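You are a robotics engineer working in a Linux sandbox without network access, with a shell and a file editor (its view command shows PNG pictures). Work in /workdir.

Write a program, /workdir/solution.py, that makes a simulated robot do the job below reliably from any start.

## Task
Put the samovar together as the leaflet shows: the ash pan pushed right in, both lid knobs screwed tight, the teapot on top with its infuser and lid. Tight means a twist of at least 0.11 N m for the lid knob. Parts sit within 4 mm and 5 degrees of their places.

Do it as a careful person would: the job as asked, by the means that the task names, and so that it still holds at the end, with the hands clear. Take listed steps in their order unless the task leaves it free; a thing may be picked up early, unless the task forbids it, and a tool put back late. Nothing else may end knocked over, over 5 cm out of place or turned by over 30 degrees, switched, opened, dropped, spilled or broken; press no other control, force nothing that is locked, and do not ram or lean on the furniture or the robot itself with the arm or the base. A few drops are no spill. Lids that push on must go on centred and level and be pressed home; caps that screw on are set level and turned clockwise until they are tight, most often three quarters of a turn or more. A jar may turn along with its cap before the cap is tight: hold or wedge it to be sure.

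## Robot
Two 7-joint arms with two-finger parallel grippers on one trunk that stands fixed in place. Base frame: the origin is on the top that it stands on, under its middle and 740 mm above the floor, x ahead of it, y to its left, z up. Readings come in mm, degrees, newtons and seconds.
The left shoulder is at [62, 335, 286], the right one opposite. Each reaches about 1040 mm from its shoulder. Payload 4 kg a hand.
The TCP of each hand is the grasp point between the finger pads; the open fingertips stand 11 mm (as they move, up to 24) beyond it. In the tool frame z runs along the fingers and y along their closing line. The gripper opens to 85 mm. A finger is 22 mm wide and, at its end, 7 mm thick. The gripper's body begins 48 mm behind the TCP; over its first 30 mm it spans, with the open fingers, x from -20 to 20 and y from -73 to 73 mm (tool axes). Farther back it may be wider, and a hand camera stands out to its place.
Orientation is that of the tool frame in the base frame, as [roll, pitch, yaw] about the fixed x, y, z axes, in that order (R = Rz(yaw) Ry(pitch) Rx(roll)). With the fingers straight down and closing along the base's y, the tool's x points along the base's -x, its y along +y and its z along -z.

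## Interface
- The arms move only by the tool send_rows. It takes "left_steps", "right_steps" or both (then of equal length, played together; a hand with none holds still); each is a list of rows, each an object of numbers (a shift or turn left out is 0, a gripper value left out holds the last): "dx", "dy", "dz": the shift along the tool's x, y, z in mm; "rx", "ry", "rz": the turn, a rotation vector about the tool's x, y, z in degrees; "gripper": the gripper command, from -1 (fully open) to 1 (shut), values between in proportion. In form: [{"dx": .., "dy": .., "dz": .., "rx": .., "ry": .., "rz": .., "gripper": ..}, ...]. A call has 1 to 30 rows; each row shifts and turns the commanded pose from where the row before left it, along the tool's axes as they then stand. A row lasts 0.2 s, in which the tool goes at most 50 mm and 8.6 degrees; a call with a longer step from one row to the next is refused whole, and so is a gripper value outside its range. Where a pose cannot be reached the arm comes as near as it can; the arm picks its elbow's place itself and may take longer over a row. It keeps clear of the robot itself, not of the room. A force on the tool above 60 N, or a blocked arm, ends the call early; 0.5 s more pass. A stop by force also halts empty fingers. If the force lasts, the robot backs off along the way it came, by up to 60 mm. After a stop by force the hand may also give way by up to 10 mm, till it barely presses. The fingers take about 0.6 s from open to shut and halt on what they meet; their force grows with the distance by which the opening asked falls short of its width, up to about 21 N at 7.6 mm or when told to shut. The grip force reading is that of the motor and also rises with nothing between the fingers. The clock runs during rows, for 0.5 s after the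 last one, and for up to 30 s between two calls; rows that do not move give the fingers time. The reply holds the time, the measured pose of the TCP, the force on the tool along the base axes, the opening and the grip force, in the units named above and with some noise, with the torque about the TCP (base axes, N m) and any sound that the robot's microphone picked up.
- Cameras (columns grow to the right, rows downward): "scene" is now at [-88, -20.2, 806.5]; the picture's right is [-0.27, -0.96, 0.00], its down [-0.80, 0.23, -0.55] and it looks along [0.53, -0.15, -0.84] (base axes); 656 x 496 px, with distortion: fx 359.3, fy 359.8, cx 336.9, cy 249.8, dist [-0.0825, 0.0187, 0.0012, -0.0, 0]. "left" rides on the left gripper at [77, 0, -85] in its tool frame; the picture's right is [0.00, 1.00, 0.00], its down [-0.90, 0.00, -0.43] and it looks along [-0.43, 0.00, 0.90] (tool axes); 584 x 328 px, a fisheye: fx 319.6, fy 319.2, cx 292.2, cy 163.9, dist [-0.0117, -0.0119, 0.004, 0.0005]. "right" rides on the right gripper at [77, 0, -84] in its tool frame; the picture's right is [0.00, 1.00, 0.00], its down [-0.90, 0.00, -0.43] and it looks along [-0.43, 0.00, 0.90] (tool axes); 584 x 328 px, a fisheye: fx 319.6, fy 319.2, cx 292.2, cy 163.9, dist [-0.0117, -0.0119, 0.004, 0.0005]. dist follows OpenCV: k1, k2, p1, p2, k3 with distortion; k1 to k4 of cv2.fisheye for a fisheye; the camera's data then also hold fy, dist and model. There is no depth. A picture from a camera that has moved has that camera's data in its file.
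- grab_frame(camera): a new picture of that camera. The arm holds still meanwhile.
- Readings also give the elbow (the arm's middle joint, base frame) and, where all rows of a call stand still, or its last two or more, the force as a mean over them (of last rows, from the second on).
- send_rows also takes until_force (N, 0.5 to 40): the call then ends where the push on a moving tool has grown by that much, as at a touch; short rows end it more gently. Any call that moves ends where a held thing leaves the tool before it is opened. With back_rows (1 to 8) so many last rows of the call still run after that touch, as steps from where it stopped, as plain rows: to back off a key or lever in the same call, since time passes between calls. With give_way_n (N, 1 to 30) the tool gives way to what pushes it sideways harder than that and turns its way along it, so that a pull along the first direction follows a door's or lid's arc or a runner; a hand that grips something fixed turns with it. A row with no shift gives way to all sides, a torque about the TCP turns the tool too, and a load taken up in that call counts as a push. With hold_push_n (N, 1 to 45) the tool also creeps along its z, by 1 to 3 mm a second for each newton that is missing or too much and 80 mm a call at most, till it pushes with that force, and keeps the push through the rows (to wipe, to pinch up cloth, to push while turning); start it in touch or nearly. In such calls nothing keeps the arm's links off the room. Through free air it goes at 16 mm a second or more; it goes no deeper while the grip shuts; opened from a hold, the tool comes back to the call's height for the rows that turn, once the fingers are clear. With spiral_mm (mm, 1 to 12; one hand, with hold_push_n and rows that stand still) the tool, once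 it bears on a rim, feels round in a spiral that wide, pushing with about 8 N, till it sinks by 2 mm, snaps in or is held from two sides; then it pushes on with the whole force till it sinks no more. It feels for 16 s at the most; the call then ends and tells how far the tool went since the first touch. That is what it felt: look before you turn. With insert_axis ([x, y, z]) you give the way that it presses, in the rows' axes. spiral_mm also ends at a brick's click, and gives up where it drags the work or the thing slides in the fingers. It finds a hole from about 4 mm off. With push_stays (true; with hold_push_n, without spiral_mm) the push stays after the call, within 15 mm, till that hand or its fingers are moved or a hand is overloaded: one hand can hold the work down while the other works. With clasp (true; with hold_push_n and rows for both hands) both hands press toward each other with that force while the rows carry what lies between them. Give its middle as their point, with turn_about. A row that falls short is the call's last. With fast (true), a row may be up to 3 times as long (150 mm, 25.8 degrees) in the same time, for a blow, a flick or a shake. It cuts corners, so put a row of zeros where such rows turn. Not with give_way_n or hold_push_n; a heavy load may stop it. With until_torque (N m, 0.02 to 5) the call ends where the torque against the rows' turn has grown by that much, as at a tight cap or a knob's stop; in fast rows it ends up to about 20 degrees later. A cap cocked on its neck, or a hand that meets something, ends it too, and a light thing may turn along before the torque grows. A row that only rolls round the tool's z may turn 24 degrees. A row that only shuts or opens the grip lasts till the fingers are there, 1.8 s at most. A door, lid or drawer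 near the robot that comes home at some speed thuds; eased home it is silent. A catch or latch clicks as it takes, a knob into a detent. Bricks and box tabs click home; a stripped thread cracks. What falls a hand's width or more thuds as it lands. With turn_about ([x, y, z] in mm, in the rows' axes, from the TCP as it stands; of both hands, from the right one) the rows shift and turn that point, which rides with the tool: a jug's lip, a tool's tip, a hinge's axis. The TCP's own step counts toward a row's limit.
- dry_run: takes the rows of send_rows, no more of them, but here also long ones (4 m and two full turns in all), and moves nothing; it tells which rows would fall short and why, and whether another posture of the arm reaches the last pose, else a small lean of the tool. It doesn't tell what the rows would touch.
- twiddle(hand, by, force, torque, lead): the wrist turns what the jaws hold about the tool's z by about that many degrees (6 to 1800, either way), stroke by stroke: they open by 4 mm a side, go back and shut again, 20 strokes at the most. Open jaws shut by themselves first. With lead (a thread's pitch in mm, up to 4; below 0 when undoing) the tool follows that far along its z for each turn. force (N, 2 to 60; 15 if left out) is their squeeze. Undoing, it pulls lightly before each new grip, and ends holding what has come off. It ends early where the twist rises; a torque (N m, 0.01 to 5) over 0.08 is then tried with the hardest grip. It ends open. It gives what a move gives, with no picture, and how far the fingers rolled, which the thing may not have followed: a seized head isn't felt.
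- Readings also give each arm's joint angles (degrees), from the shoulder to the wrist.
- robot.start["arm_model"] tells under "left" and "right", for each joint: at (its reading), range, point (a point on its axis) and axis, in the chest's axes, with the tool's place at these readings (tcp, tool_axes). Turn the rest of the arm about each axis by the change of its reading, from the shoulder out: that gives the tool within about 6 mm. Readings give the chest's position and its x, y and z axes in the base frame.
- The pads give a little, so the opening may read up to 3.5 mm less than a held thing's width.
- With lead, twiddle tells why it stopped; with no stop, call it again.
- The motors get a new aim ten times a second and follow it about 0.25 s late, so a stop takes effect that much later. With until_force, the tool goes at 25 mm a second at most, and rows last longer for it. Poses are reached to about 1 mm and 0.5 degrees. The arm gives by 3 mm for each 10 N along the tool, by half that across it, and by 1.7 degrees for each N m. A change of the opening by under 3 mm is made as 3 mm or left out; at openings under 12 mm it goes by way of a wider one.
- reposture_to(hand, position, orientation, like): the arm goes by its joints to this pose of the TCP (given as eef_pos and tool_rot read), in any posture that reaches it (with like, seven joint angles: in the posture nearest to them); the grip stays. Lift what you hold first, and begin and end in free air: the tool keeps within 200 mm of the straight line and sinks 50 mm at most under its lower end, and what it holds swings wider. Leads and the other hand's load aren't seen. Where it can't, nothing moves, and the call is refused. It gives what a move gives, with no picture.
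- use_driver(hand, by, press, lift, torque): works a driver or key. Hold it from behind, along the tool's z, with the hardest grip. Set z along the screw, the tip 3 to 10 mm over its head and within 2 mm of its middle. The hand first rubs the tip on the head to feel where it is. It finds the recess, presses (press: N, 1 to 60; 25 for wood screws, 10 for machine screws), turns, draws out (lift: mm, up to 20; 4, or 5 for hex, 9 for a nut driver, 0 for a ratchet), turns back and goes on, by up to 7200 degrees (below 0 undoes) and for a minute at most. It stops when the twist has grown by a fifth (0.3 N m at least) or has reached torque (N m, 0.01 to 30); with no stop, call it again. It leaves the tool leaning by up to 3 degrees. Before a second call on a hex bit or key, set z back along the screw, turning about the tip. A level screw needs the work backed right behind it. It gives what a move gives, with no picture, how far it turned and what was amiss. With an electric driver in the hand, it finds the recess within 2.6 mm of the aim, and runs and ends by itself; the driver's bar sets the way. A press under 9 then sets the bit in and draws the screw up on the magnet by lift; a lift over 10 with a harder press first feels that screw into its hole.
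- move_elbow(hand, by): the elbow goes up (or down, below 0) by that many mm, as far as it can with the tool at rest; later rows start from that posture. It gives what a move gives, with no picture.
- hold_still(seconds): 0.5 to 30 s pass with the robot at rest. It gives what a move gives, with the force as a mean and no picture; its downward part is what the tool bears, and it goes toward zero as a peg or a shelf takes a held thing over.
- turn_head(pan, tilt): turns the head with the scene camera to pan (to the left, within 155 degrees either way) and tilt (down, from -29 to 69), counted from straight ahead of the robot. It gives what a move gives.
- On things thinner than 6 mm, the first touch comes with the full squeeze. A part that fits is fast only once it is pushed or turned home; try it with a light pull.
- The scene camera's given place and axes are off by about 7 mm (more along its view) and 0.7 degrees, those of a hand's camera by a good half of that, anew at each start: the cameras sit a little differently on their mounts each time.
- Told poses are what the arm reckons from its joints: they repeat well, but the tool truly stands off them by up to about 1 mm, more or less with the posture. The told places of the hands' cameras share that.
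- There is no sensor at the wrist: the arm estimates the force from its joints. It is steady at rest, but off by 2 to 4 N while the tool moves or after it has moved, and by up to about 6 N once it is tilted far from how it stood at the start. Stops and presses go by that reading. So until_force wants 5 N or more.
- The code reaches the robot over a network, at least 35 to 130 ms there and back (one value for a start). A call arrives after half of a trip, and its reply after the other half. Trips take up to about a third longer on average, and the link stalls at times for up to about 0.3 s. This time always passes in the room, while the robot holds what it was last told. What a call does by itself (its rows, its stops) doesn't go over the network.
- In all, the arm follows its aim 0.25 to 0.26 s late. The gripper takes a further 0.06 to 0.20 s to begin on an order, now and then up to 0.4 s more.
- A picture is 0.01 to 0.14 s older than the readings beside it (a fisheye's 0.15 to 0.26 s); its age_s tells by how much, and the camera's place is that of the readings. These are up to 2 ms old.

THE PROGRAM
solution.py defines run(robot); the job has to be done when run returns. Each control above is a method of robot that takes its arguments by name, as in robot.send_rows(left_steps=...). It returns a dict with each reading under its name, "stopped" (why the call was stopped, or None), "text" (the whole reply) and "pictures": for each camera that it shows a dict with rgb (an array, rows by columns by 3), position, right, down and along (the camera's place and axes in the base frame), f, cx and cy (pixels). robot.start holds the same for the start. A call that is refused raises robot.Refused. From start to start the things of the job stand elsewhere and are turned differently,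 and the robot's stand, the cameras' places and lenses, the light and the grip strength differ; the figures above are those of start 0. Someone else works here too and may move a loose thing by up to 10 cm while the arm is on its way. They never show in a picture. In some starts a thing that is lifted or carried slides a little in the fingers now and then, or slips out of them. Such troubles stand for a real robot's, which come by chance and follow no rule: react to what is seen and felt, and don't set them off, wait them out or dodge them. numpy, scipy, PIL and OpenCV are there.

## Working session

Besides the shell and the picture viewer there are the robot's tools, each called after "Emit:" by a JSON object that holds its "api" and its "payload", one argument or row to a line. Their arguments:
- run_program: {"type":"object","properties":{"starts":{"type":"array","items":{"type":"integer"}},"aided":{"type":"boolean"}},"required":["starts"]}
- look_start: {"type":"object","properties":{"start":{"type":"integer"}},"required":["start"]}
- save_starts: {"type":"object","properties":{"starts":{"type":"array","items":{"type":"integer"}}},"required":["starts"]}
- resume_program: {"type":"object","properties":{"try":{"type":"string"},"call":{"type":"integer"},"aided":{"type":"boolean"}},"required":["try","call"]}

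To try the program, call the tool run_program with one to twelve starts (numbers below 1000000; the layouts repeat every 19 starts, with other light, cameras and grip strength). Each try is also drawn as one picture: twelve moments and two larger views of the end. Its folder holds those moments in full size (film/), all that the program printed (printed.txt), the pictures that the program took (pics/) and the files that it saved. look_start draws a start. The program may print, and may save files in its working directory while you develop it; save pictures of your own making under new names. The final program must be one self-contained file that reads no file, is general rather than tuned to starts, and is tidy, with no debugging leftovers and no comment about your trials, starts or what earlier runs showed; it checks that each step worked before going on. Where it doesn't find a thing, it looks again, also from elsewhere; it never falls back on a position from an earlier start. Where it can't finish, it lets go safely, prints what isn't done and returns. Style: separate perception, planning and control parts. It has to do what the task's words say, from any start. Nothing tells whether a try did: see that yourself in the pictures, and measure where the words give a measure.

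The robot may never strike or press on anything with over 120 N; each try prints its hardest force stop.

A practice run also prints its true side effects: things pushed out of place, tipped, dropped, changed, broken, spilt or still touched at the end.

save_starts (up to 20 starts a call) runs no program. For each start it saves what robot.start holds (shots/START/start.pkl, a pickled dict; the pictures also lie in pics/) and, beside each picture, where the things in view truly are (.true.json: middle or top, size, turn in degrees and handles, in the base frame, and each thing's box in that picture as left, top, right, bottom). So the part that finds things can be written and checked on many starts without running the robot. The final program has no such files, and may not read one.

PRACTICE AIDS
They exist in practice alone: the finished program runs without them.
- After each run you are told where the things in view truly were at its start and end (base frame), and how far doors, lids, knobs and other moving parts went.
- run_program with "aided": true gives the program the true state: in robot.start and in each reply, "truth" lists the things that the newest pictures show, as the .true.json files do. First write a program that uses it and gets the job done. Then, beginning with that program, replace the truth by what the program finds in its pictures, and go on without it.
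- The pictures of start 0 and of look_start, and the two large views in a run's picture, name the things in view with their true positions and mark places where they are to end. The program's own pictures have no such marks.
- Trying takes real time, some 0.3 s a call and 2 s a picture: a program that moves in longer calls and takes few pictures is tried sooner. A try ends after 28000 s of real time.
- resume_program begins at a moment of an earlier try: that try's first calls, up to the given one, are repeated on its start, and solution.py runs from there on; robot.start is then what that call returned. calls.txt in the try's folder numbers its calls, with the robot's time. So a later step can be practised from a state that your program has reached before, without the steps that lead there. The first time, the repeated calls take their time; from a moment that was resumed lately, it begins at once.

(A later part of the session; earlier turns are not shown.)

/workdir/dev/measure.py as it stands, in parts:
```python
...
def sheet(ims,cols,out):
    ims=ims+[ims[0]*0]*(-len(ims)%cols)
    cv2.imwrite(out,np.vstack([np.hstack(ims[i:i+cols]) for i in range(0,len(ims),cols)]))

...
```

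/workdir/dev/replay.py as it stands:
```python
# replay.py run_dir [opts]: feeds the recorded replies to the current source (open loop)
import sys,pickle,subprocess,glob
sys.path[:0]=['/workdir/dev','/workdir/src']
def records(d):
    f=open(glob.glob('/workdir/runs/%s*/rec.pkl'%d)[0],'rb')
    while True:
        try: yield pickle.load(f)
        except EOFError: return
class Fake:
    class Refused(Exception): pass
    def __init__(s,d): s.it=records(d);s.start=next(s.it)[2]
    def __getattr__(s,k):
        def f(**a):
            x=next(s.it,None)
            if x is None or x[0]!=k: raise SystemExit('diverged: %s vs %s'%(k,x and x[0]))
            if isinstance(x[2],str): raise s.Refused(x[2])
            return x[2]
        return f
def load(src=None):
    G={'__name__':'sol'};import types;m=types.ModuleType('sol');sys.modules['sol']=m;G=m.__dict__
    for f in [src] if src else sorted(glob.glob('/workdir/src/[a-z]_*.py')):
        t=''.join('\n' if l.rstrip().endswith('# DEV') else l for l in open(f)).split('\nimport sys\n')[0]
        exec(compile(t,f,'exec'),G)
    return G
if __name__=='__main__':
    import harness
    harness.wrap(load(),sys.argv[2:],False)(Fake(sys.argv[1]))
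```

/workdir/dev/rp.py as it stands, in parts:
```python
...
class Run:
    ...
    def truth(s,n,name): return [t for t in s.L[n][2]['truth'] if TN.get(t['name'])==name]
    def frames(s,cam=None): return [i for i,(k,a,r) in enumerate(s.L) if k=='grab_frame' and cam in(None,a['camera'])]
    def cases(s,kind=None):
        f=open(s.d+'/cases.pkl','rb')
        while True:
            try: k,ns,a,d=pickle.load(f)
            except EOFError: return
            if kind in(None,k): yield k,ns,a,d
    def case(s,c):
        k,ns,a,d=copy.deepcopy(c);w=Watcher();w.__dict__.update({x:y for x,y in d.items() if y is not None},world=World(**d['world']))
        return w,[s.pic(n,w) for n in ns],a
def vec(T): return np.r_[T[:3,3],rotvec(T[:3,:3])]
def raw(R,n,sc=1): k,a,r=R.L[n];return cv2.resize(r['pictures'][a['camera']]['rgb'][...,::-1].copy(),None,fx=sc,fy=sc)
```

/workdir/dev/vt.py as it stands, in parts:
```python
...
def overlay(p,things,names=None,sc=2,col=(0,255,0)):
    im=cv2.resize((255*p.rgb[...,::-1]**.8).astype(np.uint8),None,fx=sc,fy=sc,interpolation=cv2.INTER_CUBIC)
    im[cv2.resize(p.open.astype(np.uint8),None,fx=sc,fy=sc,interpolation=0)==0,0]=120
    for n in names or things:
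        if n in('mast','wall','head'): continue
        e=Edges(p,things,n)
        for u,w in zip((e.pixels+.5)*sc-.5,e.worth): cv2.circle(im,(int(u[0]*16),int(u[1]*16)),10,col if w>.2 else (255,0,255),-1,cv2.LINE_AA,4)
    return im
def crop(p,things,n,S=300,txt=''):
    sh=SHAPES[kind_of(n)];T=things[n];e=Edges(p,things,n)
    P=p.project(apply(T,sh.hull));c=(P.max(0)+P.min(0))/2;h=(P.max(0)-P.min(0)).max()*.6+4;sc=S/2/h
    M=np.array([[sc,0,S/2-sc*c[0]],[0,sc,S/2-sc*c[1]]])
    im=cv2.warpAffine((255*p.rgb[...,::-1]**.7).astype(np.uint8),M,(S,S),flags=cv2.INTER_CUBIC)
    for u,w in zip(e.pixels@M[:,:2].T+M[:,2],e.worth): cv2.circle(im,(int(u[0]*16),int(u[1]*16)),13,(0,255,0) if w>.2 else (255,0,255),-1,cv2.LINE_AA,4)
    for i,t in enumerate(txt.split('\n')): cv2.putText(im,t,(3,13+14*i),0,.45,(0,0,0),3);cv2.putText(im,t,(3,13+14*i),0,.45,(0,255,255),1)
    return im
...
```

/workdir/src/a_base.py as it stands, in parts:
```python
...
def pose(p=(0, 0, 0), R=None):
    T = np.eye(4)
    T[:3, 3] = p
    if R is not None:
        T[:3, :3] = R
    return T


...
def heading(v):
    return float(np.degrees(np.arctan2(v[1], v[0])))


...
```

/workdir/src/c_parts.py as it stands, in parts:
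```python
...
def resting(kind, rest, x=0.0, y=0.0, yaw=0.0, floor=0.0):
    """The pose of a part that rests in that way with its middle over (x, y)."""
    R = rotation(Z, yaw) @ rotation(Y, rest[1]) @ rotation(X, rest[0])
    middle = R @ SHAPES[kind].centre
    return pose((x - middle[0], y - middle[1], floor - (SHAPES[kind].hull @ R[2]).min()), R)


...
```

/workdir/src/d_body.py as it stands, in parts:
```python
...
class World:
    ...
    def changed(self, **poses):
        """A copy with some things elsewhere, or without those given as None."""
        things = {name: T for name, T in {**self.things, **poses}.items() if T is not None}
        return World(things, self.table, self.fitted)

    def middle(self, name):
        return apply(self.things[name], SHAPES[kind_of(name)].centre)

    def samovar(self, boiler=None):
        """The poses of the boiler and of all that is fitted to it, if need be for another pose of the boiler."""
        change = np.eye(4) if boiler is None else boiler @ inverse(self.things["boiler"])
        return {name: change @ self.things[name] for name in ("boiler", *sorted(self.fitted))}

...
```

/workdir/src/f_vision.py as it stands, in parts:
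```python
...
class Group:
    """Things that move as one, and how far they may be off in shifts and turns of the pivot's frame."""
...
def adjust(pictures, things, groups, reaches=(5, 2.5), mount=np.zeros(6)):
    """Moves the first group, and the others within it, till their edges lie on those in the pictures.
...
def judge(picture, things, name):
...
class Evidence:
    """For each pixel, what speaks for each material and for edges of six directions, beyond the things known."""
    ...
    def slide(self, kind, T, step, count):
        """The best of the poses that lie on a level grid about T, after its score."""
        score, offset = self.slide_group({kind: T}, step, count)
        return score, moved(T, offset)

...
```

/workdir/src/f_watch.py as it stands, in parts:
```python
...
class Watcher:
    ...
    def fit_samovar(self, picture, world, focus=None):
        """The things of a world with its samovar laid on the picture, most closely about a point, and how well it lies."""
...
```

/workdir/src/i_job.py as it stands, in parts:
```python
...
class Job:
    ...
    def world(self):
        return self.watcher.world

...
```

Emit:
{"api": "run_program", "payload": {
  "starts": [114,116,119,120,121,124],
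  "aided": true
}}

```text
start 114: the program ran to its end; ended at 996 s after 499 calls; force stops 0; side effects: none; picture: runs/024_start114/film.png
truly, at the start (base frame, mm): samovar boiler middle [464.0, -203.0, 90.0], turned 177.0 degrees; ash pan middle [643.0, -314.0, 14.0], turned 13.0 degrees; tap handle middle [155.0, -325.0, 24.0], turned 70.0 degrees; charcoal insert middle [413.0, -45.0, 51.0], turned -145.0 degrees; boiler lid middle [154.0, -89.0, 16.0], turned 8.0 degrees; teapot ring middle [532.0, -55.0, 16.0], turned -26.0 degrees; enamel teapot middle [749.0, -129.0, 36.0], turned -53.0 degrees; tea infuser middle [775.0, -271.0, 26.0], turned -114.0 degrees; teapot lid middle [982.0, -129.0, 16.0], turned -6.0 degrees; lid knob middle [215.0, -377.0, 11.0], turned 14.0 degrees; lid knob middle [438.0, -422.0, 11.0], turned -11.0 degrees; samovar leaflet middle [792.0, 179.0, 133.0], turned 13.0 degrees; small parts block middle [351.0, -371.0, 15.0], turned -12.0 degrees
truly, at the end (base frame, mm): samovar boiler middle [401.0, -164.0, 90.0], turned -145.0 degrees; ash pan middle [331.0, -138.0, 30.0], turned -145.0 degrees; tap handle middle [465.0, -120.0, 90.0], turned 32.0 degrees; boiler lid middle [366.0, -187.0, 170.0], turned -146.0 degrees; teapot ring middle [366.0, -186.0, 200.0], turned -51.0 degrees; enamel teapot middle [366.0, -187.0, 246.0], turned -146.0 degrees; tea infuser middle [366.0, -187.0, 268.0], turned -80.0 degrees; teapot lid middle [366.0, -186.0, 303.0], turned -76.0 degrees; lid knob middle [412.0, -156.0, 192.0], turned -17.0 degrees; lid knob middle [321.0, -218.0, 192.0], turned -96.0 degrees
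166 the samovar is not where it was
499 The samovar is assembled.
499 END real 2237 s

start 116: the program ran to its end; ended at 863 s after 427 calls; force stops 0; side effects: none; picture: runs/024_start116/film.png
truly, at the start (base frame, mm): samovar boiler middle [259.0, 102.0, 90.0], turned 33.0 degrees; ash pan middle [594.0, 42.0, 14.0], turned 97.0 degrees; tap handle middle [274.0, -309.0, 24.0], turned 130.0 degrees; charcoal insert middle [465.0, -7.0, 51.0], turned -38.0 degrees; boiler lid middle [108.0, -104.0, 16.0], turned 140.0 degrees; teapot ring middle [508.0, 295.0, 16.0], turned -137.0 degrees; enamel teapot middle [629.0, 424.0, 36.0], turned -148.0 degrees; tea infuser middle [664.0, 152.0, 26.0], turned -110.0 degrees; teapot lid middle [860.0, 163.0, 16.0], turned 142.0 degrees; lid knob middle [378.0, -256.0, 11.0], turned 162.0 degrees; lid knob middle [430.0, -157.0, 11.0], turned -173.0 degrees; small parts block middle [321.0, -212.0, 15.0], turned 39.0 degrees
truly, at the end (base frame, mm): samovar boiler middle [249.0, 121.0, 90.0], turned 14.0 degrees; ash pan middle [305.0, 71.0, 29.0], turned 13.0 degrees; tap handle middle [174.0, 103.0, 90.0], turned -167.0 degrees; boiler lid middle [289.0, 132.0, 170.0], turned -166.0 degrees; teapot ring middle [289.0, 132.0, 200.0], turned -166.0 degrees; enamel teapot middle [289.0, 131.0, 246.0], turned 16.0 degrees; tea infuser middle [290.0, 131.0, 268.0], turned -136.0 degrees; teapot lid middle [289.0, 130.0, 303.0], turned 21.0 degrees; lid knob middle [236.0, 119.0, 192.0], turned -77.0 degrees; lid knob middle [343.0, 145.0, 192.0], turned 15.0 degrees; samovar leaflet middle [379.0, 507.0, 133.0], turned 50.0 degrees
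427 The samovar is assembled.
427 END real 1999 s

start 119: the program ran to its end; ended at 872 s after 442 calls; force stops 0; side effects: none; picture: runs/024_start119/film.png
truly, at the start (base frame, mm): samovar boiler middle [369.0, 15.0, 90.0], turned -73.0 degrees; ash pan middle [427.0, -182.0, 14.0], turned -46.0 degrees; tap handle middle [444.0, -320.0, 24.0], turned 16.0 degrees; charcoal insert middle [233.0, -137.0, 51.0], turned -169.0 degrees; boiler lid middle [49.0, -173.0, 16.0], turned 10.0 degrees; teapot ring middle [596.0, -266.0, 16.0], turned 149.0 degrees; enamel teapot middle [837.0, -145.0, 36.0], turned -44.0 degrees; tea infuser middle [699.0, -93.0, 26.0], turned 2.0 degrees; teapot lid middle [700.0, -279.0, 16.0], turned -56.0 degrees; lid knob middle [224.0, -368.0, 11.0], turned 173.0 degrees; lid knob middle [282.0, -374.0, 11.0], turned -150.0 degrees; small parts block middle [213.0, -309.0, 15.0], turned 4.0 degrees; samovar leaflet middle [601.0, 294.0, 133.0], turned 1.0 degrees
truly, at the end (base frame, mm): samovar boiler middle [401.0, 58.0, 90.0], turned -75.0 degrees; ash pan middle [353.0, 2.0, 29.0], turned -75.0 degrees; tap handle middle [382.0, 133.0, 90.0], turned 104.0 degrees; charcoal insert middle [412.0, 17.0, 141.0], turned -122.0 degrees; boiler lid middle [413.0, 18.0, 170.0], turned 104.0 degrees; teapot ring middle [414.0, 17.0, 200.0], turned -166.0 degrees; enamel teapot middle [413.0, 17.0, 246.0], turned -75.0 degrees; tea infuser middle [413.0, 16.0, 268.0], turned 32.0 degrees; teapot lid middle [413.0, 17.0, 303.0], turned -11.0 degrees; lid knob middle [400.0, 72.0, 192.0], turned -97.0 degrees; lid knob middle [427.0, -35.0, 192.0], turned -106.0 degrees; samovar leaflet middle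 [601.0, 294.0, 133.0], turned 1.0 degrees
442 The samovar is assembled.
442 END real 1977 s

start 120: the program ran to its end; ended at 993 s after 279 calls; force stops 0; side effects: st tap key on the floor; picture: runs/024_start120/film.png
truly, at the start (base frame, mm): samovar boiler middle [160.0, 114.0, 90.0], turned 13.0 degrees; ash pan middle [469.0, 111.0, 14.0], turned -179.0 degrees; tap handle middle [420.0, -143.0, 24.0], turned -103.0 degrees; charcoal insert middle [348.0, -13.0, 51.0], turned 141.0 degrees; boiler lid middle [23.0, -180.0, 16.0], turned 42.0 degrees; teapot ring middle [602.0, 69.0, 16.0], turned 63.0 degrees; enamel teapot middle [450.0, 283.0, 36.0], turned 40.0 degrees; tea infuser middle [534.0, 198.0, 26.0], turned 62.0 degrees; teapot lid middle [708.0, 308.0, 16.0], turned -33.0 degrees; lid knob middle [219.0, -109.0, 27.0], turned 98.0 degrees; lid knob middle [380.0, -234.0, 11.0], turned 29.0 degrees; small parts block middle [256.0, -114.0, 15.0], turned 14.0 degrees; samovar leaflet middle [374.0, 519.0, 133.0], turned 40.0 degrees
truly, at the end (base frame, mm): samovar boiler middle [216.0, 193.0, 90.0], turned -22.0 degrees; ash pan middle [233.0, 121.0, 30.0], turned -22.0 degrees; tap handle middle [461.0, -450.0, -732.0], turned 175.0 degrees; charcoal insert middle [425.0, 25.0, 51.0], turned 155.0 degrees; boiler lid middle [23.0, -180.0, 16.0], turned 42.0 degrees; teapot ring middle [602.0, 69.0, 16.0], turned 63.0 degrees; enamel teapot middle [450.0, 283.0, 36.0], turned 40.0 degrees; tea infuser middle [534.0, 198.0, 26.0], turned 62.0 degrees; teapot lid middle [708.0, 308.0, 16.0], turned -33.0 degrees; lid knob middle [219.0, -109.0, 27.0], turned 98.0 degrees; lid knob middle [380.0, -234.0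, 11.0], turned 29.0 degrees; samovar leaflet middle [374.0, 519.0, 133.0], turned 40.0 degrees
155 in row 3 (right hand): the held thing left the tool;
189 the handle is nowhere to be seen
216 there is no way to bring the handle to its seat
221 there is no way to bring the handle to its seat
226 there is no way to bring the handle to its seat
231 there is no way to bring the handle to its seat
236 there is no way to bring the handle to its seat
241 there is no way to bring the handle to its seat
246 there is no way to bring the handle to its seat
251 there is no way to bring the handle to its seat
256 there is no way to bring the handle to its seat
261 there is no way to bring the handle to its seat
266 there is no way to bring the handle to its seat
271 there is no way to bring the handle to its seat
276 there is no way to bring the handle to its seat
279 Not done: handle, insert, lid, knob 1, knob 2, ring,
279 END real 2450 s

start 121: the program ran to its end; ended at 1252 s after 662 calls; force stops 0; side effects: none; picture: runs/024_start121/film.png
truly, at the start (base frame, mm): samovar boiler middle [396.0, 111.0, 90.0], turned -136.0 degrees; ash pan middle [628.0, 140.0, 14.0], turned 49.0 degrees; tap handle middle [268.0, -232.0, 24.0], turned -136.0 degrees; charcoal insert middle [306.0, 201.0, 51.0], turned 58.0 degrees; boiler lid middle [153.0, -98.0, 16.0], turned 78.0 degrees; teapot ring middle [212.0, 184.0, 16.0], turned -136.0 degrees; enamel teapot middle [584.0, 487.0, 36.0], turned -2.0 degrees; tea infuser middle [603.0, 281.0, 26.0], turned -14.0 degrees; teapot lid middle [837.0, 385.0, 16.0], turned -161.0 degrees; lid knob middle [448.0, -136.0, 11.0], turned -119.0 degrees; lid knob middle [498.0, -30.0, 11.0], turned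 -11.0 degrees; small parts block middle [379.0, -135.0, 15.0], turned 48.0 degrees; samovar leaflet middle [372.0, 596.0, 133.0], turned 58.0 degrees
truly, at the end (base frame, mm): samovar boiler middle [452.0, 63.0, 90.0], turned -117.0 degrees; ash pan middle [378.0, 52.0, 30.0], turned -116.0 degrees; tap handle middle [487.0, 132.0, 90.0], turned -116.0 degrees; boiler lid middle [433.0, 26.0, 170.0], turned 65.0 degrees; teapot ring middle [434.0, 23.0, 200.0], turned -178.0 degrees; enamel teapot middle [434.0, 23.0, 246.0], turned -116.0 degrees; tea infuser middle [433.0, 23.0, 268.0], turned -55.0 degrees; teapot lid middle [433.0, 23.0, 303.0], turned 173.0 degrees; lid knob middle [409.0, -24.0, 192.0], turned -8.0 degrees; lid knob middle [456.0, 75.0, 192.0], turned -18.0 degrees; samovar leaflet middle [372.0, 596.0, 133.0], turned 58.0 degrees
62 the fingers missed the boiler's rim
65 the samovar is not where it was
212 the samovar is not where it was
246 the samovar is not where it was
279 the samovar is not where it was
313 the samovar is not where it was
366 there is no way to bring the knob 1 to its seat
390 the knob is not where it was
497 the knob is not where it was
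662 The samovar is assembled.
662 END real 2781 s

start 124: the program ran to its end; ended at 685 s after 402 calls; force stops 0; side effects: none; picture: runs/024_start124/film.png
truly, at the start (base frame, mm): samovar boiler middle [388.0, 167.0, 90.0], turned 55.0 degrees; ash pan middle [636.0, 157.0, 14.0], turned 23.0 degrees; tap handle middle [536.0, 97.0, 24.0], turned -161.0 degrees; charcoal insert middle [255.0, 53.0, 51.0], turned -17.0 degrees; boiler lid middle [115.0, -106.0, 16.0], turned -152.0 degrees; teapot ring middle [537.0, 321.0, 16.0], turned -83.0 degrees; enamel teapot middle [635.0, 601.0, 36.0], turned 62.0 degrees; tea infuser middle [642.0, 443.0, 26.0], turned 79.0 degrees; teapot lid middle [792.0, 409.0, 16.0], turned -57.0 degrees; lid knob middle [426.0, -138.0, 11.0], turned -76.0 degrees; lid knob middle [476.0, -75.0, 11.0], turned -92.0 degrees; small parts block middle [388.0, -103.0, 15.0], turned 49.0 degrees; samovar leaflet middle [366.0, 616.0, 133.0], turned 58.0 degrees
truly, at the end (base frame, mm): samovar boiler middle [332.0, 250.0, 90.0], turned 44.0 degrees; ash pan middle [459.0, 376.0, 14.0], turned 134.0 degrees; tap handle middle [536.0, 97.0, 24.0], turned -161.0 degrees; charcoal insert middle [255.0, 53.0, 51.0], turned -17.0 degrees; boiler lid middle [115.0, -106.0, 16.0], turned -152.0 degrees; teapot ring middle [537.0, 321.0, 16.0], turned -83.0 degrees; enamel teapot middle [635.0, 601.0, 36.0], turned 62.0 degrees; tea infuser middle [642.0, 443.0, 26.0], turned 79.0 degrees; teapot lid middle [792.0, 409.0, 16.0], turned -57.0 degrees; lid knob middle [426.0, -138.0, 11.0], turned -76.0 degrees; lid knob middle [476.0, -75.0, 11.0], turned -92.0 degrees; samovar leaflet middle [366.0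, 616.0, 133.0], turned 58.0 degrees
13 the views of the boiler don't agree
59 (left hand): the held thing left the tool; the comma
164 the pan does not find its slot
239 the pan does not find its slot
314 the pan does not find its slot
322 (left hand): the held thing left the tool; the comma
327 there is no way to bring the pan to its seat
385 the pan does not find its slot
391 there is no place to put the pan down
391 there is no place to put the pan down
391 there is no place to put the pan down
391 there is no place to put the pan down
391 there is no place to put the pan down
391 there is no place to put the pan down
391 there is no place to put the pan down
391 there is no place to put the pan down
402 Not done: pan, handle, insert, lid, knob 1, knob 2, 
402 END real 1736 s
```

```bash
cd /workdir; W=190 dev/log 024_start120 135 160
```

```text
[138 t317] samovar moved [1.53 1.14 -0.41] 0.36/0.90/0.85 <boiler [0.6 0.9 -0.] yaw -0.1 tilt 0.0/0> 
[138 t317] inspect pan None off [-0.25 -1.22 0. -0. -0. -0.01] 0.52/0.65/0.92 0.71/0.61/0.93 <pan [-0.6 0.9 -0.4] yaw -0.1 tilt 0.0/0>
[138 t317] STATE handle
[139 t317] TAKE handle right seat lean 0 w 29.3 cost 30 [27. 26. 0. 110. -0. 44. 55.] [81. 41. -0. 74. 0. 65. -103.]
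[149 t342] send right at [419.6 -144.2 80.4] err [-0.3 -0. 0.] F [-1.1 1.8 2.3] op 42.9 
[150 t342] measure handle [419.8 -144. 23.1] 1.00/0.78/0.93 1.00/0.75/0.92 <handle [-0.2 -1. -0.9] yaw 0.2 tilt 0.0/0>
[152 t345] send right at [419. -143.7 52.2] err [-0.8 0.3 -0.2] F [-1.5 1. 1.7] op 43.3 
[155 t348] send right at [419.5 -143.7 122.] err [-0.3 0.3 -0.4] F [-1.5 2.1 -0.8] op 0.0 stopped in row 3 (right hand): the held thing left the tool; the comma 
[155 t348] Trouble: stopped in row 3 (right hand): the held thing left the tool; the commanded pose is now the measured one
[156 t349] send right at [419.5 -143.7 122.1] err [-0.3 0.3 -0.3] F [-1.6 2.1 -0.6] op 0.0 thud 
[156 t349] STATE handle
[157 t349] review scene changed [] missing ['handle']
[157 t349] LOOK AT [430. -95. 12.]
[158 t353] repo right at [429.6 -95.3 312.2] err [-0.4 -0.3 0.2] F [-0.2 1.2 0.5] op 0.0 thud, thud, thud (array([32., 18., 0., 84., -0., 78., 58.]), array([30., 18., -2., 84., 0., 78., 57.]
[159 t353] review right changed [] missing ['handle']
[159 t353] LOOK AT [430. 80. 12.]
```

```bash
cd /workdir; W=190 dev/log 024_start124 0 166 | grep -v "repo.*(array" | cut -c1-170
```

```text
[3 t0] room [1312. 872.] drawings 8.6 [368. 605.] <leaflet [1.6 -10.5 3.9] yaw -0.0 tilt 0.0/0> <boiler est-true [12.2 -4.6 0.] yaw 0.8 tilt 0.0/0>
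[13 t36] Trouble: the views of the boiler don't agree
[16 t36] room [1320. 872.] drawings 3.2 [376. 599.] <boiler [9.9 -4. 0.] yaw 0.7 tilt 0.0/0>
[23 t49] room [1320. 872.] drawings 5.8 [372. 599.] <boiler [9.9 -4. 0.] yaw 0.7 tilt 0.0/0>
[33 t80] mount left [-1.84 2.36 -2.62 0.08 0.14 0.89] [np.float64(0.73), np.float64(0.64), np.float64(0.68), np.float64(0.73)] <boiler [16.4 -6.2 0.] yaw 23.0 tilt 0.0/0>
[43 t113] mount right [-0.52 -4.8 -2.02 -0.26 0.09 0.15] [np.float64(0.61), np.float64(0.61), np.float64(0.65), np.float64(0.75)] <boiler [66.3 31.6 0.] yaw 120.2 tilt 0.
[45 t119] mount scene [2.57 6.37 -3. -0.14 -0.72 0.87]
[45 t119] room [1320. 872.] drawings 9.8 [362. 645.] <leaflet [-4.1 29.7 3.9] yaw -3.0 tilt 0.0/0> <boiler est-true [66.3 31.6 0.] yaw 120.2 tilt 0.0/0>
[45 t119] review scene changed ['block new', 'teapot new', 'pan new', 'potlid new', 'insert new', 'knob 1 new', 'handle new', 'infuser new', 'knob 2 new'] missing ['ring'
[45 t119] review left changed ['infuser 7', 'ring new'] missing []
[45 t119] review right changed ['teapot 9'] missing []
[45 t119] review left changed ['lid 8', 'block 6', 'knob 1 6'] missing []
[45 t119] mount scene [1.21 3.12 2.41 -0.21 -0.62 0.46]
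[45 t119] review scene changed ['lid new', 'block new', 'teapot new', 'potlid new', 'knob 1 new', 'knob 2 new'] missing []
[45 t119] STATE pan
[46 t119] TAKE pan left seat lean -15 w 14 cost 98 [25. 69. -0. 28. 10. 95. 41.] [-31. 27. 0. 117. -17. 46. -41.]
[50 t158] review left changed ['potlid 6'] missing []
[52 t162] send left at [656.6 110.4 57.] err [0. 0. -0.5] F [0.5 0. 0.7] op 27.6 
[53 t162] measure pan [636.8 157.4 13.9] 0.90/0.81/0.91 0.72/0.76/0.93 <pan [0.8 0.4 -0.1] yaw -0.2 tilt 0.0/0>
[55 t165] send left at [653.7 117.2 30.8] err [0.1 0. 0.4] F [0.1 1.9 0.7] op 27.6 
[59 t170] Trouble: stopped (left hand): the held thing left the tool; the commanded pose is now the measured one
[59 t170] STATE pan
[60 t170] review scene changed ['pan 98'] missing []
[60 t170] SHUNT left [-0. 0. -0. 0. -0. -25.]
[63 t179] samovar moved [-1.2 -0.01 2.42] 0.92/0.61/0.96 <boiler [67.6 33.3 0.] yaw 122.7 tilt 0.0/0> 
[65 t183] send left at [416.3 317.5 165.8] err [-0. -0.1 -0.1] F [-0.9 0.1 2.2] op 28.1 
[68 t185] send left at [418.1 314.9 165.5] err [-0.2 -0.2 -0.4] F [-2.1 -1.1 0.2] op 4.3 
[69 t186] send left at [420.6 312.2 165.6] err [-0.1 0.1 -0.3] F [-2.8 1.2 -0.1] op 4.3 
[70 t187] send left at [422.8 309. 165.5] err [-0.1 0.1 -0.4] F [-3.1 1.4 -0.6] op 4.3 
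[71 t188] send left at [425. 305.5 165.3] err [0.1 -0.2 -0.6] F [-1. 0.7 -0.1] op 4.3 
[72 t188] send left at [426.2 302.6 165.3] err [-0.6 0.3 -0.6] F [0.5 0.8 -0.9] op 4.3 
[73 t190] send left at [428.2 299.1 165.3] err [-0.2 0.3 -0.6] F [-2.1 0.1 -1.1] op 4.3 
[74 t191] send left at [430.1 295.9 165.4] err [0.2 0.6 -0.5] F [-0.1 3.3 -1.4] op 4.3 
[75 t192] send left at [431.4 291.8 165.3] err [0.3 0.1 -0.6] F [-0.3 2. -1.4] op 4.3 
[78 t200] send left at [430.1 292.2 359.1] err [-1. 0.5 -0.3] F [0.8 1. -0.4] op 28.1 
[80 t203] sight samovar scene True 1.00/0.68/0.89 <boiler [59.2 -15.2 0.] yaw 89.9 tilt 0.0/0>
[80 t203] LOOK AT [366.2 272.26 180.]
[82 t207] sight samovar left True 0.99/0.84/0.93 <boiler [59.8 -15.9 0.] yaw 91.1 tilt 0.0/0>
[82 t207] STATE pan
[83 t207] review scene changed ['pan 12'] missing []
[83 t207] SHUNT left [0. 0. 0. -0. 0. 25.]
[86 t211] samovar moved [0.32 -0.35 -0.69] 0.92/0.80/0.97 <boiler [59.5 -15.7 0.] yaw 90.5 tilt 0.0/0> 
[88 t215] send left at [433.4 254.2 165.4] err [-0.8 0.3 -0.5] F [1.8 1.5 1.5] op 28.1 
[91 t218] send left at [434.1 257.1 165.6] err [-0.5 -0.9 -0.3] F [-1.2 -1. -0.4] op 6.5 
[92 t218] send left at [435.5 262.1 165.2] err [0.3 0.3 -0.7] F [0. -2.4 0.] op 6.5 
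[93 t220] send left at [436.1 265.7 165.2] err [0.4 0.1 -0.7] F [0.8 -1.5 -2.8] op 6.8 
[94 t221] send left at [436.3 269.7 165.5] err [0.4 0.3 -0.4] F [-0.5 0.3 -5.3] op 6.8 
[95 t222] send left at [436.1 273.4 165.4] err [0.2 0.2 -0.5] F [0.4 1.8 -4.1] op 7.2 
[96 t222] send left at [436.1 276.8 165.3] err [0.4 -0.3 -0.6] F [2.7 2.4 -5.6] op 7.2 
[97 t223] send left at [435.9 280.9 165.5] err [0.6 0. -0.4] F [2.7 1.1 -5.] op 7.6 
[98 t224] send left at [435.5 284.7 165.4] err [0.8 0. -0.5] F [4.5 1. -5.6] op 7.9 
[101 t233] send left at [433.9 284.7 358.2] err [-0.8 0. -0.7] F [0.9 0.3 -2.4] op 28.3 
[103 t236] sight samovar scene True 1.00/0.61/0.89 <boiler [61.6 -0.6 -0.] yaw 88.7 tilt 0.0/0>
[103 t236] LOOK AT [368.48 283.75 180.]
[105 t240] sight samovar left True 1.00/0.80/0.93 <boiler [61.9 -0.6 -0.] yaw 90.7 tilt 0.0/0>
[105 t240] STATE pan
[106 t240] TAKE pan left seat lean -30 w 14 cost 65 [35. 49. 0. 82. 36. 58. 64.] [-19. 49. 0. 79. -13. 80. -21.]
[111 t251] send left at [602.9 167.3 52.7] err [-0. 0.2 -0.4] F [-0.2 0.3 1.9] op 28.3 
[112 t251] measure pan [628.9 211.7 13.9] 0.99/0.69/0.93 0.70/0.63/0.95 <pan [1.9 1.7 0.9] yaw 179.7 tilt 0.0/173>
[114 t253] send left at [610. 179.4 28.5] err [0. 0.1 -0.4] F [-0.2 -0.7 0.9] op 28.3 
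[121 t264] samovar moved [0.89 -0.55 -0.81] 0.17/0.62/0.80 <boiler [61.3 -0. -0.] yaw 89.9 tilt 0.0/0> 
[125 t272] samovar moved [0.53 -0.06 -0.43] 0.95/0.82/0.95 <boiler [60.7 0.2 0.] yaw 89.4 tilt 0.0/0> 
[127 t276] send right at [316.6 234.7 166.] err [-0.4 -0.3 0.1] F [1. -0.7 1.6] op 28.1 
[131 t280] samovar moved [0. -0. 0.] 0.02/0.53/0.43 <boiler [60.8 0.4 0.] yaw 89.6 tilt 0.0/0> 
[133 t282] send left at [480.4 396.6 44.9] err [5.7 6.3 0.1] F [2. 3.9 -1.7] op 13.9 STOP
[136 t286] send left at [480.8 395.7 48.8] err [6.1 5.4 0.5] F [3.3 2.4 -2.8] op 13.9 STOP
[139 t290] send left at [478. 398.8 46.9] err [5.4 6.4 0.6] F [2.2 1.9 -1.5] op 13.9 STOP
[142 t294] send left at [483.3 393.5 45.6] err [6.5 5.3 -0.7] F [4.5 4. -1.1] op 13.9 STOP
[145 t298] send left at [480. 396.5 53.1] err [5.3 6.2 0.8] F [2.7 2.8 -0.8] op 13.9 STOP
[148 t302] send left at [480.6 395.8 41.4] err [5.9 5.5 0.1] F [3.4 2.7 -2.9] op 13.9 STOP
[151 t306] send left at [478.6 398.1 51.] err [6. 5.7 -0.3] F [0.8 2.9 0.5] op 13.9 STOP
[154 t310] send left at [482.3 394.2 51.4] err [5.5 6. 0.1] F [3.2 3.2 -1.3] op 13.9 STOP
[157 t313] send left at [480.3 396.3 55.5] err [5.6 6. -0.8] F [2.5 2. -0.4] op 13.9 STOP
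[160 t317] send left at [476.5 400.1 47.2] err [6.1 5.5 0.9] F [1.6 3.2 -1.6] op 13.9 STOP
[163 t321] send left at [484.9 391.6 46.8] err [6. 5.6 0.5] F [3.8 2.8 -1.6] op 13.9 STOP
[164 t322] Trouble: the pan does not find its slot
```

```bash
cd /workdir; cat dev/vt.py | head -40; cat > /tmp/t.py <<'EOF'
from rp import *
R=Run('024_start124')
fr=[n for n in R.frames() if n<46];print([(n,R.L[n][1]['camera'][0],[(t['centre'],t['yaw']) for t in R.truth(n,'boiler')]) for n in fr])
ns=[n for n in fr if R.L[n][1]['camera']!='scene' and n>24][:6]
im=[raw(R,n,0.7) for n in ns];cv2.imwrite('/tmp/m.png',np.vstack([np.hstack(im[:3]),np.hstack(im[3:])]));print(ns)
EOF
dev/py /tmp/t.py
```

```text
# vision test helpers
from tw import *
from f_vision import *
import warnings;warnings.simplefilter('ignore')
np.set_printoptions(suppress=True,linewidth=200,precision=2)
tabs=pickle.load(open('/workdir/dev/tables.pkl','rb'))
def start(s): return pickle.load(open(f'/workdir/shots/{s}/start.pkl','rb'))
def masked(cam,data,A,q,op,tool=None,mount=np.eye(4)):
    p=Picture(cam,data,mount)
    for h in HANDS:
        b=A[h].balls(q[h],op[h])
        if h==cam:
            p.hide_balls(b[:14]);p.range[p.outline_of(fingers_shape(op[h]),tool if tool is not None else A[h].tool_pose(q[h]),5)]=0
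        else: p.hide_balls(b)
    return p
def start_pic(s,cam):
    st=start(s);A=arms_of(st)
    return masked(cam,st['pictures'][cam],A,{h:np.array(st[h+'_joint angles']) for h in HANDS},{h:85. for h in HANDS})
def overlay(p,things,names=None,sc=2,col=(0,255,0)):
    im=cv2.resize((255*p.rgb[...,::-1]**.8).astype(np.uint8),None,fx=sc,fy=sc,interpolation=cv2.INTER_CUBIC)
    im[cv2.resize(p.open.astype(np.uint8),None,fx=sc,fy=sc,interpolation=0)==0,0]=120
    for n in names or things:
        if n in('mast','wall','head'): continue
        e=Edges(p,things,n)
        for u,w in zip((e.pixels+.5)*sc-.5,e.worth): cv2.circle(im,(int(u[0]*16),int(u[1]*16)),10,col if w>.2 else (255,0,255),-1,cv2.LINE_AA,4)
    return im
def crop(p,things,n,S=300,txt=''):
    sh=SHAPES[kind_of(n)];T=things[n];e=Edges(p,things,n)
    P=p.project(apply(T,sh.hull));c=(P.max(0)+P.min(0))/2;h=(P.max(0)-P.min(0)).max()*.6+4;sc=S/2/h
    M=np.array([[sc,0,S/2-sc*c[0]],[0,sc,S/2-sc*c[1]]])
    im=cv2.warpAffine((255*p.rgb[...,::-1]**.7).astype(np.uint8),M,(S,S),flags=cv2.INTER_CUBIC)
    for u,w in zip(e.pixels@M[:,:2].T+M[:,2],e.worth): cv2.circle(im,(int(u[0]*16),int(u[1]*16)),13,(0,255,0) if w>.2 else (255,0,255),-1,cv2.LINE_AA,4)
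    for i,t in enumerate(txt.split('\n')): cv2.putText(im,t,(3,13+14*i),0,.45,(0,0,0),3);cv2.putText(im,t,(3,13+14*i),0,.45,(0,255,255),1)
    return im
def sheet(ims,cols,out='/tmp/m.png'):
    H=max(i.shape[0] for i in ims);W=max(i.shape[1] for i in ims)
    ims=[cv2.copyMakeBorder(i,0,H-i.shape[0],0,W-i.shape[1],0) for i in ims];ims=ims+[ims[0]*0]*(-len(ims)%cols)
    cv2.imwrite(out,np.vstack([np.hstack(ims[i:i+cols]) for i in range(0,len(ims),cols)]))
[(1, 's', [([388.0, 167.0, 90.0], 55.0)]), (2, 'l', [([388.0, 167.0, 90.0], 55.0)]), (3, 'r', [([388.0, 167.0, 90.0], 55.0)]), (6, 'l', [([388.0, 167.0, 90.0], 55.0)]), (8, 'l', [([388.0, 167.0, 90.0], 55.0)]), (10, 'l', [([355.0, 213.0, 90.0], 55.0)]), (12, 'l', [([339.0, 235.0, 90.0], 55.0)]), (14, 's', [([339.0, 235.0, 90.0], 55.0)]), (15, 'l', [([339.0, 235.0, 90.0], 55.0)]), (16, 'r', [([339.0, 235.0, 90.0], 55.0)]), (21, 'l', [([339.0, 235.0, 90.0], 55.0)]), (22, 'r', [([339.0, 235.0, 90.0], 55.0)]), (23, 's', [([339.0, 235.0, 90.0], 55.0)]), (26, 'l', [([339.0, 235.0, 90.0], 55.0)]), (28, 'l', [([339.0, 235.0, 90.0], 55.0)]), (30, 'l', [([339.0, 235.0, 90.0], 55.0)]), (32, 'l', [([339.0, 235.0, 90.0], 55.0)]), (36, 'r', [([339.0, 235.0, 90.0], 55.0)]), (38, 'r', [([339.0, 235.0, 90.0], 55.0)]), (40, 'r', [([339.0, 235.0, 90.0], 55.0)]), (42, 'r', [([339.0, 235.0, 90.0], 55.0)]), (45, 's', [([339.0, 235.0, 90.0], 55.0)])]
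[26, 28, 30, 32, 36, 38]
```

View /tmp/m.png

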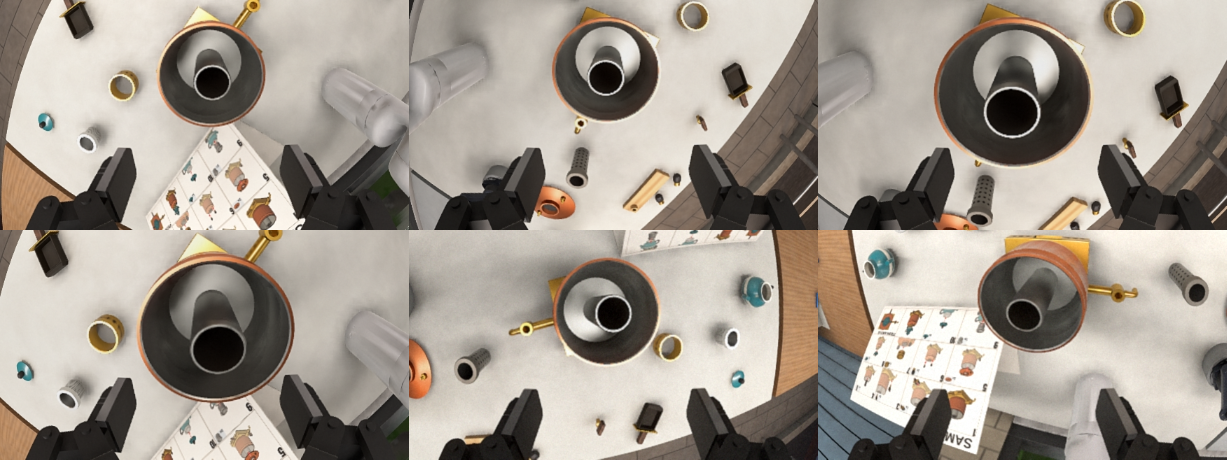

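```bash
cd /workdir; W=190 dev/log 024_start121 185 250 | grep -v "repo.*(array\|\] send" | cut -c1-170; echo; W=190 dev/log 024_start114 150 172 | grep -v "repo.*(array\|\] send" | cut -c1-170
```

```text
[186 t357] in fingers insert [-0. -0.07 -0.51 -0. -0. 0.] 0.96/0.86/0.92 op 44.9 <insert [1.8 0.9 0.3] yaw - tilt 0.2/0>
[186 t357] samovar moved [-0.65 0.83 0.26] 0.80/0.81/0.91 <boiler [1.2 -0. 0.] yaw 1.0 tilt 0.0/0> 
[188 t359] in fingers insert [0. 0.19 -0.41 -0. -0. 0.] 0.95/0.84/0.94 op 44.9 <insert [1.7 0.4 -0.1] yaw - tilt 0.3/0>
[188 t359] samovar moved [0.51 -0.4 -0.21] 0.79/0.81/0.90 <boiler [0.8 -0.4 0.] yaw 0.8 tilt 0.0/0> 
[192 t368] inserted insert short -0.6
[197 t371] samovar moved [-0.08 -0.33 0.14] 0.86/0.72/0.91 <boiler [0.4 -0.1 0.] yaw 0.9 tilt 0.0/0> 
[197 t371] inspect insert None off [0.95 1.07 -0. 0. 0. -0.] 0.79/0.81/0.91 0.83/0.77/0.86 <insert [1.6 -0.3 0.2] yaw - tilt 0.0/0>
[197 t371] STATE lid
[198 t371] TAKE lid left seat lean 0 w 55.3 cost 9 [77. 31. -0. 104. 0. 45. 25.] [39. 27. 0. 84. -0. 69. 77.]
[204 t380] measure lid [154.7 -98.2 15.7] 1.00/0.87/0.89 0.94/0.82/0.91 <lid [1.7 -0.2 -0.3] yaw -0.1 tilt 0.0/0>
[212 t391] in fingers lid [0. -0.43 -0.22 -0. -0. 0.24] 0.85/0.81/0.89 op 56.1 <lid [1.5 0.3 -0.1] yaw 1.0 tilt 0.1/0>
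[212 t391] Trouble: the samovar is not where it was
[217 t403] sight samovar scene True 0.90/0.83/0.92 <boiler [-0.1 -0.7 -0.] yaw 0.4 tilt 0.0/0>
[217 t403] LOOK AT [433.11 24.63 192.2]
[219 t408] sight samovar right True 0.87/0.75/0.92 <boiler [-0.7 -0.8 -0.] yaw 0.5 tilt 0.0/0>
[224 t421] in fingers lid [0. 0.06 -0.02 -0. -0. 0.02] 0.85/0.86/0.91 op 56.1 <lid [1.8 -0.3 -0.1] yaw -0.0 tilt 0.2/0>
[231 t429] measure lid [175.5 -125.5 15.7] 0.94/0.89/0.96 1.00/0.88/0.96 <lid [1.5 -0.5 -0.3] yaw -0.1 tilt 0.0/0>
[231 t429] STATE lid
[232 t429] TAKE lid left seat lean 0 w 55.3 cost 4 [76. 34. -0. 98. 0. 48. 104.] [39. 27. 0. 85. -0. 69. 77.]
[238 t434] measure lid [175.8 -126.2 15.7] 1.00/0.86/0.97 0.94/0.88/0.96 <lid [1.8 -1.2 -0.3] yaw -0.1 tilt 0.0/0>
[246 t445] in fingers lid [0. -0.22 -0.02 -0. 0. 0.23] 0.85/0.80/0.88 op 56.1 <lid [1.7 1.5 -0.7] yaw 0.6 tilt 0.4/0>
[246 t445] Trouble: the samovar is not where it was

[150 t295] samovar moved [-0.59 -0.84 0.18] 0.84/0.81/0.90 <boiler [0.4 0.6 -0.] yaw -0.1 tilt 0.0/0> 
[150 t295] inspect insert None off [-0.03 1.14 -0. 0. 0. -0.] 0.81/0.82/0.88 0.85/0.76/0.80 <insert [0.7 0.7 0.2] yaw - tilt 0.0/0>
[150 t295] STATE lid
[151 t295] TAKE lid left seat lean 0 w 55.3 cost 11 [77. 30. -0. 106. 0. 44. -86.] [59. 44. -0. 54. 0. 82. -94.]
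[158 t305] measure lid [154.4 -89.3 15.7] 1.00/0.86/0.94 0.94/0.89/0.94 <lid [0.4 -0.3 -0.3] yaw 0.1 tilt 0.0/0>
[166 t317] in fingers lid [0. 0.17 -0.72 0. -0. -0.11] 0.84/0.70/0.89 op 56.0 <lid [0.9 0.5 -0.5] yaw -0.2 tilt 0.3/0>
[166 t317] Trouble: the samovar is not where it was
[172 t336] sight samovar scene True 0.91/0.76/0.90 <boiler [-0.7 -0.2 -0.] yaw -0.4 tilt 0.0/0>
[172 t336] LOOK AT [365.73 -188.08 192.2]
```

```bash
cd /workdir; cat > /tmp/t.py <<'EOF'
from rp import *
ims=[]
for run,n in (('024_start121',212),('024_start114',166)):
    R=Run(run)
    for c in R.cases('follow_samovar'):
        if c[1]==[n]:
            w,ps,a=R.case(c);p=ps[0];th,v=w.fit_samovar(p,w.world,*a);print(v,vec(inverse(w.world.things['boiler'])@th['boiler']),[judge(p,w.world.things,x) for x in w.world.samovar()])
            ims+=[overlay(p,w.world.things,list(w.world.samovar()),1),overlay(p,th,list(w.world.samovar()),1)]
sheet(ims,2)
EOF
dev/py /tmp/t.py
```

```text
Verdict(share=np.float64(0.18065749018776514), edges=np.float64(0.6788779585679826), colours=np.float64(0.4647210699715878), area=np.float64(4744.757495608201)) [-0.37  0.15 -0.    0.    0.   -0.07] [Verdict(share=0.13212435233160622, edges=np.float64(0.6706364550790109), colours=np.float32(0.5272789), area=np.float64(5736.553534255043)), Verdict(share=0.12477064220183487, edges=np.float64(0.5493328620333993), colours=np.float32(0.13963915), area=np.float64(87.4925022480383)), Verdict(share=0.29420505200594355, edges=np.float64(0.5158288306221058), colours=np.float32(0.35402802), area=np.float64(2360.6576167198355)), Verdict(share=0.0, edges=0.0, colours=0.0, area=0.001)]
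Verdict(share=np.float64(0.21142177895586137), edges=np.float64(0.6759725059369077), colours=np.float64(0.28408154824981097), area=np.float64(4195.893230707441)) [ 1.05 -0.26 -0.   -0.   -0.   -0.45] [Verdict(share=0.10278745644599303, edges=np.float64(0.6461588296592737), colours=np.float32(0.3121624), area=np.float64(4871.073016973617)), Verdict(share=0.0, edges=0.0, colours=0.0, area=0.001), Verdict(share=0.35809806835066865, edges=np.float64(0.2689186840068159), colours=np.float32(0.2118642), area=np.float64(3024.041595778029)), Verdict(share=0.0, edges=0.0, colours=0.0, area=0.001)]
```

View /tmp/m.png

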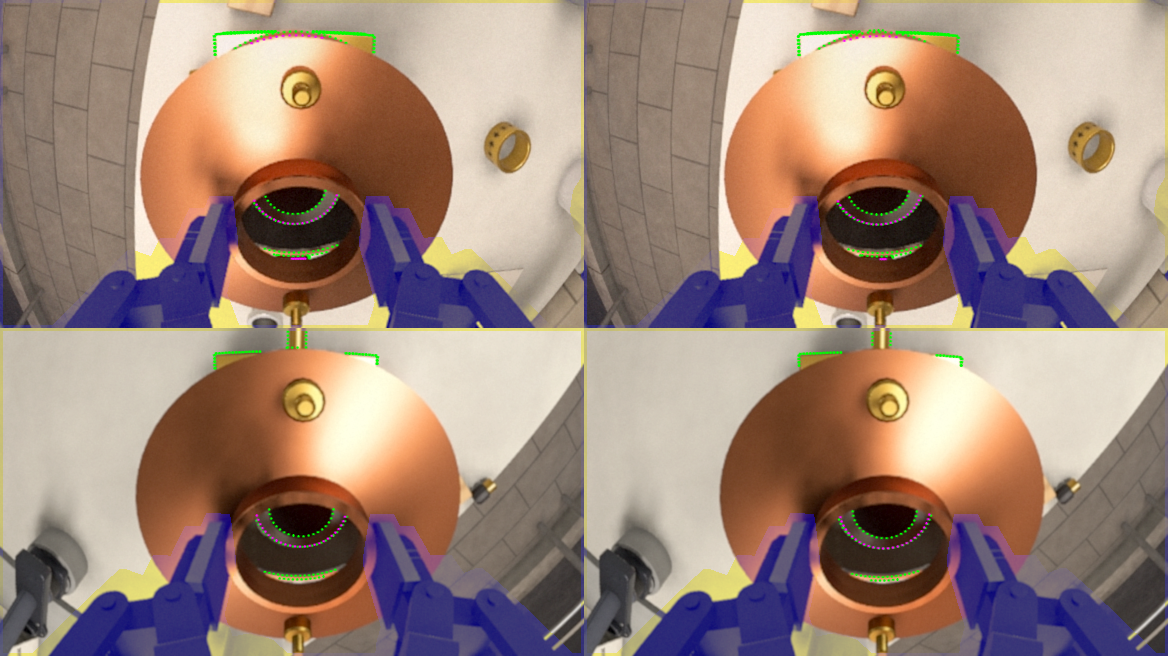

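```bash
cd /workdir; sed -n 1,60p src/e_camera.py; cat > /tmp/t.py <<'EOF'
from rp import *
ims=[]
R=Run('024_start124')
for c in R.cases('measure'):
    if c[1][-1] in (53,112):
        w,ps,a=R.case(c);T=w.world.things['pan'];m=w.world.middle('pan')
        for rest,yaw in (((0,0),0),((180,0),180),((173,0),180),((187,0),180)):
            th={**w.world.things,'pan':resting('pan',rest,*m[:2],heading(T[:3,0])+yaw)}
            th=adjust(ps,th,[Group(['pan'],pose(m),(3,3,0,0,0,6))],(6,3,2))
            print(c[1],rest,[(round(float(v.edges),2),round(float(v.colours),2),round(Evidence(p,w.world.changed(pan=None)).slide('pan',th['pan'],0,0)[0])) for p in ps for v in [judge(p,th,'pan')]])
            if rest[0] in (0,173,187) and c[1][-1]==112: ims+=[crop(p,th,'pan',300,str(rest)) for p in ps[:1]]
sheet(ims,4)
EOF
dev/py /tmp/t.py
```

```text
from d_body import *  # DEV

# ======================================================================================
# Perception
# ======================================================================================


FAR = 1e5


class Picture:
    """One picture with its camera. Pixels are (column, row)."""

    def __init__(self, camera, data, mount=np.eye(4)):
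        axes = Rotation.from_matrix(np.column_stack([data["right"], data["down"], data["along"]])).as_matrix()
        self.camera, self.told = camera, pose(data["position"], axes)
        self.T = self.told @ mount
        self.focal, self.middle = np.array([data["f"], data.get("fy", data["f"])]), np.array([data["cx"], data["cy"]])
        self.fisheye, self.dist = data.get("model") == "fisheye", np.array(data.get("dist", np.zeros(5)), float)
        self.rgb = np.asarray(data["rgb"], np.float32) / 255
        self.range = np.zeros(self.rgb.shape[:2], np.float32)  # how far each pixel sees before the robot is in the way
        self.range[3:-3, 3:-3] = FAR
        self.white = self.tints = self.light = None
        self.tool = self.opening = None  # of the hand that carries the camera

    @property
    def eye(self):
        return self.T[:3, 3]

    @property
    def open(self):
        return self.range == FAR

    def distort(self, xy):
        k, r2 = self.dist, np.sum(xy ** 2, -1, keepdims=True)
        if self.fisheye:
            return xy * (1 + r2 * (k[0] + r2 * (k[1] + r2 * (k[2] + r2 * k[3]))))
        r2, cross = np.minimum(r2, 2.5), 2 * xy[..., :1] * xy[..., 1:]
        return xy * (1 + r2 * (k[0] + r2 * (k[1] + r2 * k[4]))) + k[2:4] * cross + k[3:1:-1] * (r2 + 2 * xy ** 2)

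    def project(self, points):
        p = (points - self.eye) @ self.T[:3, :3]
        if self.fisheye:
            xy = unit(p[..., :2]) * np.minimum(np.arctan2(np.hypot(p[..., :1], p[..., 1:2]), p[..., 2:]), 1.6)
        else:
            xy = np.clip(p[..., :2] / np.maximum(p[..., 2:], 1.0), -5, 5)
        return self.distort(xy) * self.focal + self.middle

    def rays(self, pixels):
        xy = seen = (pixels - self.middle) / self.focal
        for _ in range(8):
            xy = xy + seen - self.distort(xy)
        r = np.linalg.norm(xy, axis=-1, keepdims=True)
        p = np.concatenate([unit(xy) * np.sin(r), np.cos(r)] if self.fisheye else [xy, np.ones_like(r)], -1)
        return unit(p) @ self.T[:3, :3].T

    def on_level(self, pixels, z=0.0):
        rays = self.rays(pixels)
        return self.eye + rays * (z - self.eye[2]) / np.minimum(rays[..., 2:], -0.02)

[50, 53] (0, 0) [(0.81, 0.91, 6216), (0.76, 0.93, 6651)]
[50, 53] (180, 0) [(0.64, 0.89, 5721), (0.42, 0.87, 5295)]
[50, 53] (173, 0) [(0.53, 0.83, 4510), (0.42, 0.78, 3734)]
[50, 53] (187, 0) [(0.69, 0.93, 6144), (0.67, 0.93, 6555)]
[109, 112] (0, 0) [(0.69, 0.93, 6500), (0.62, 0.95, 6104)]
[109, 112] (180, 0) [(0.58, 0.9, 5974), (0.46, 0.86, 4569)]
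[109, 112] (173, 0) [(0.46, 0.82, 4830), (0.27, 0.78, 3565)]
[109, 112] (187, 0) [(0.82, 0.97, 7386), (0.74, 0.96, 5940)]
```

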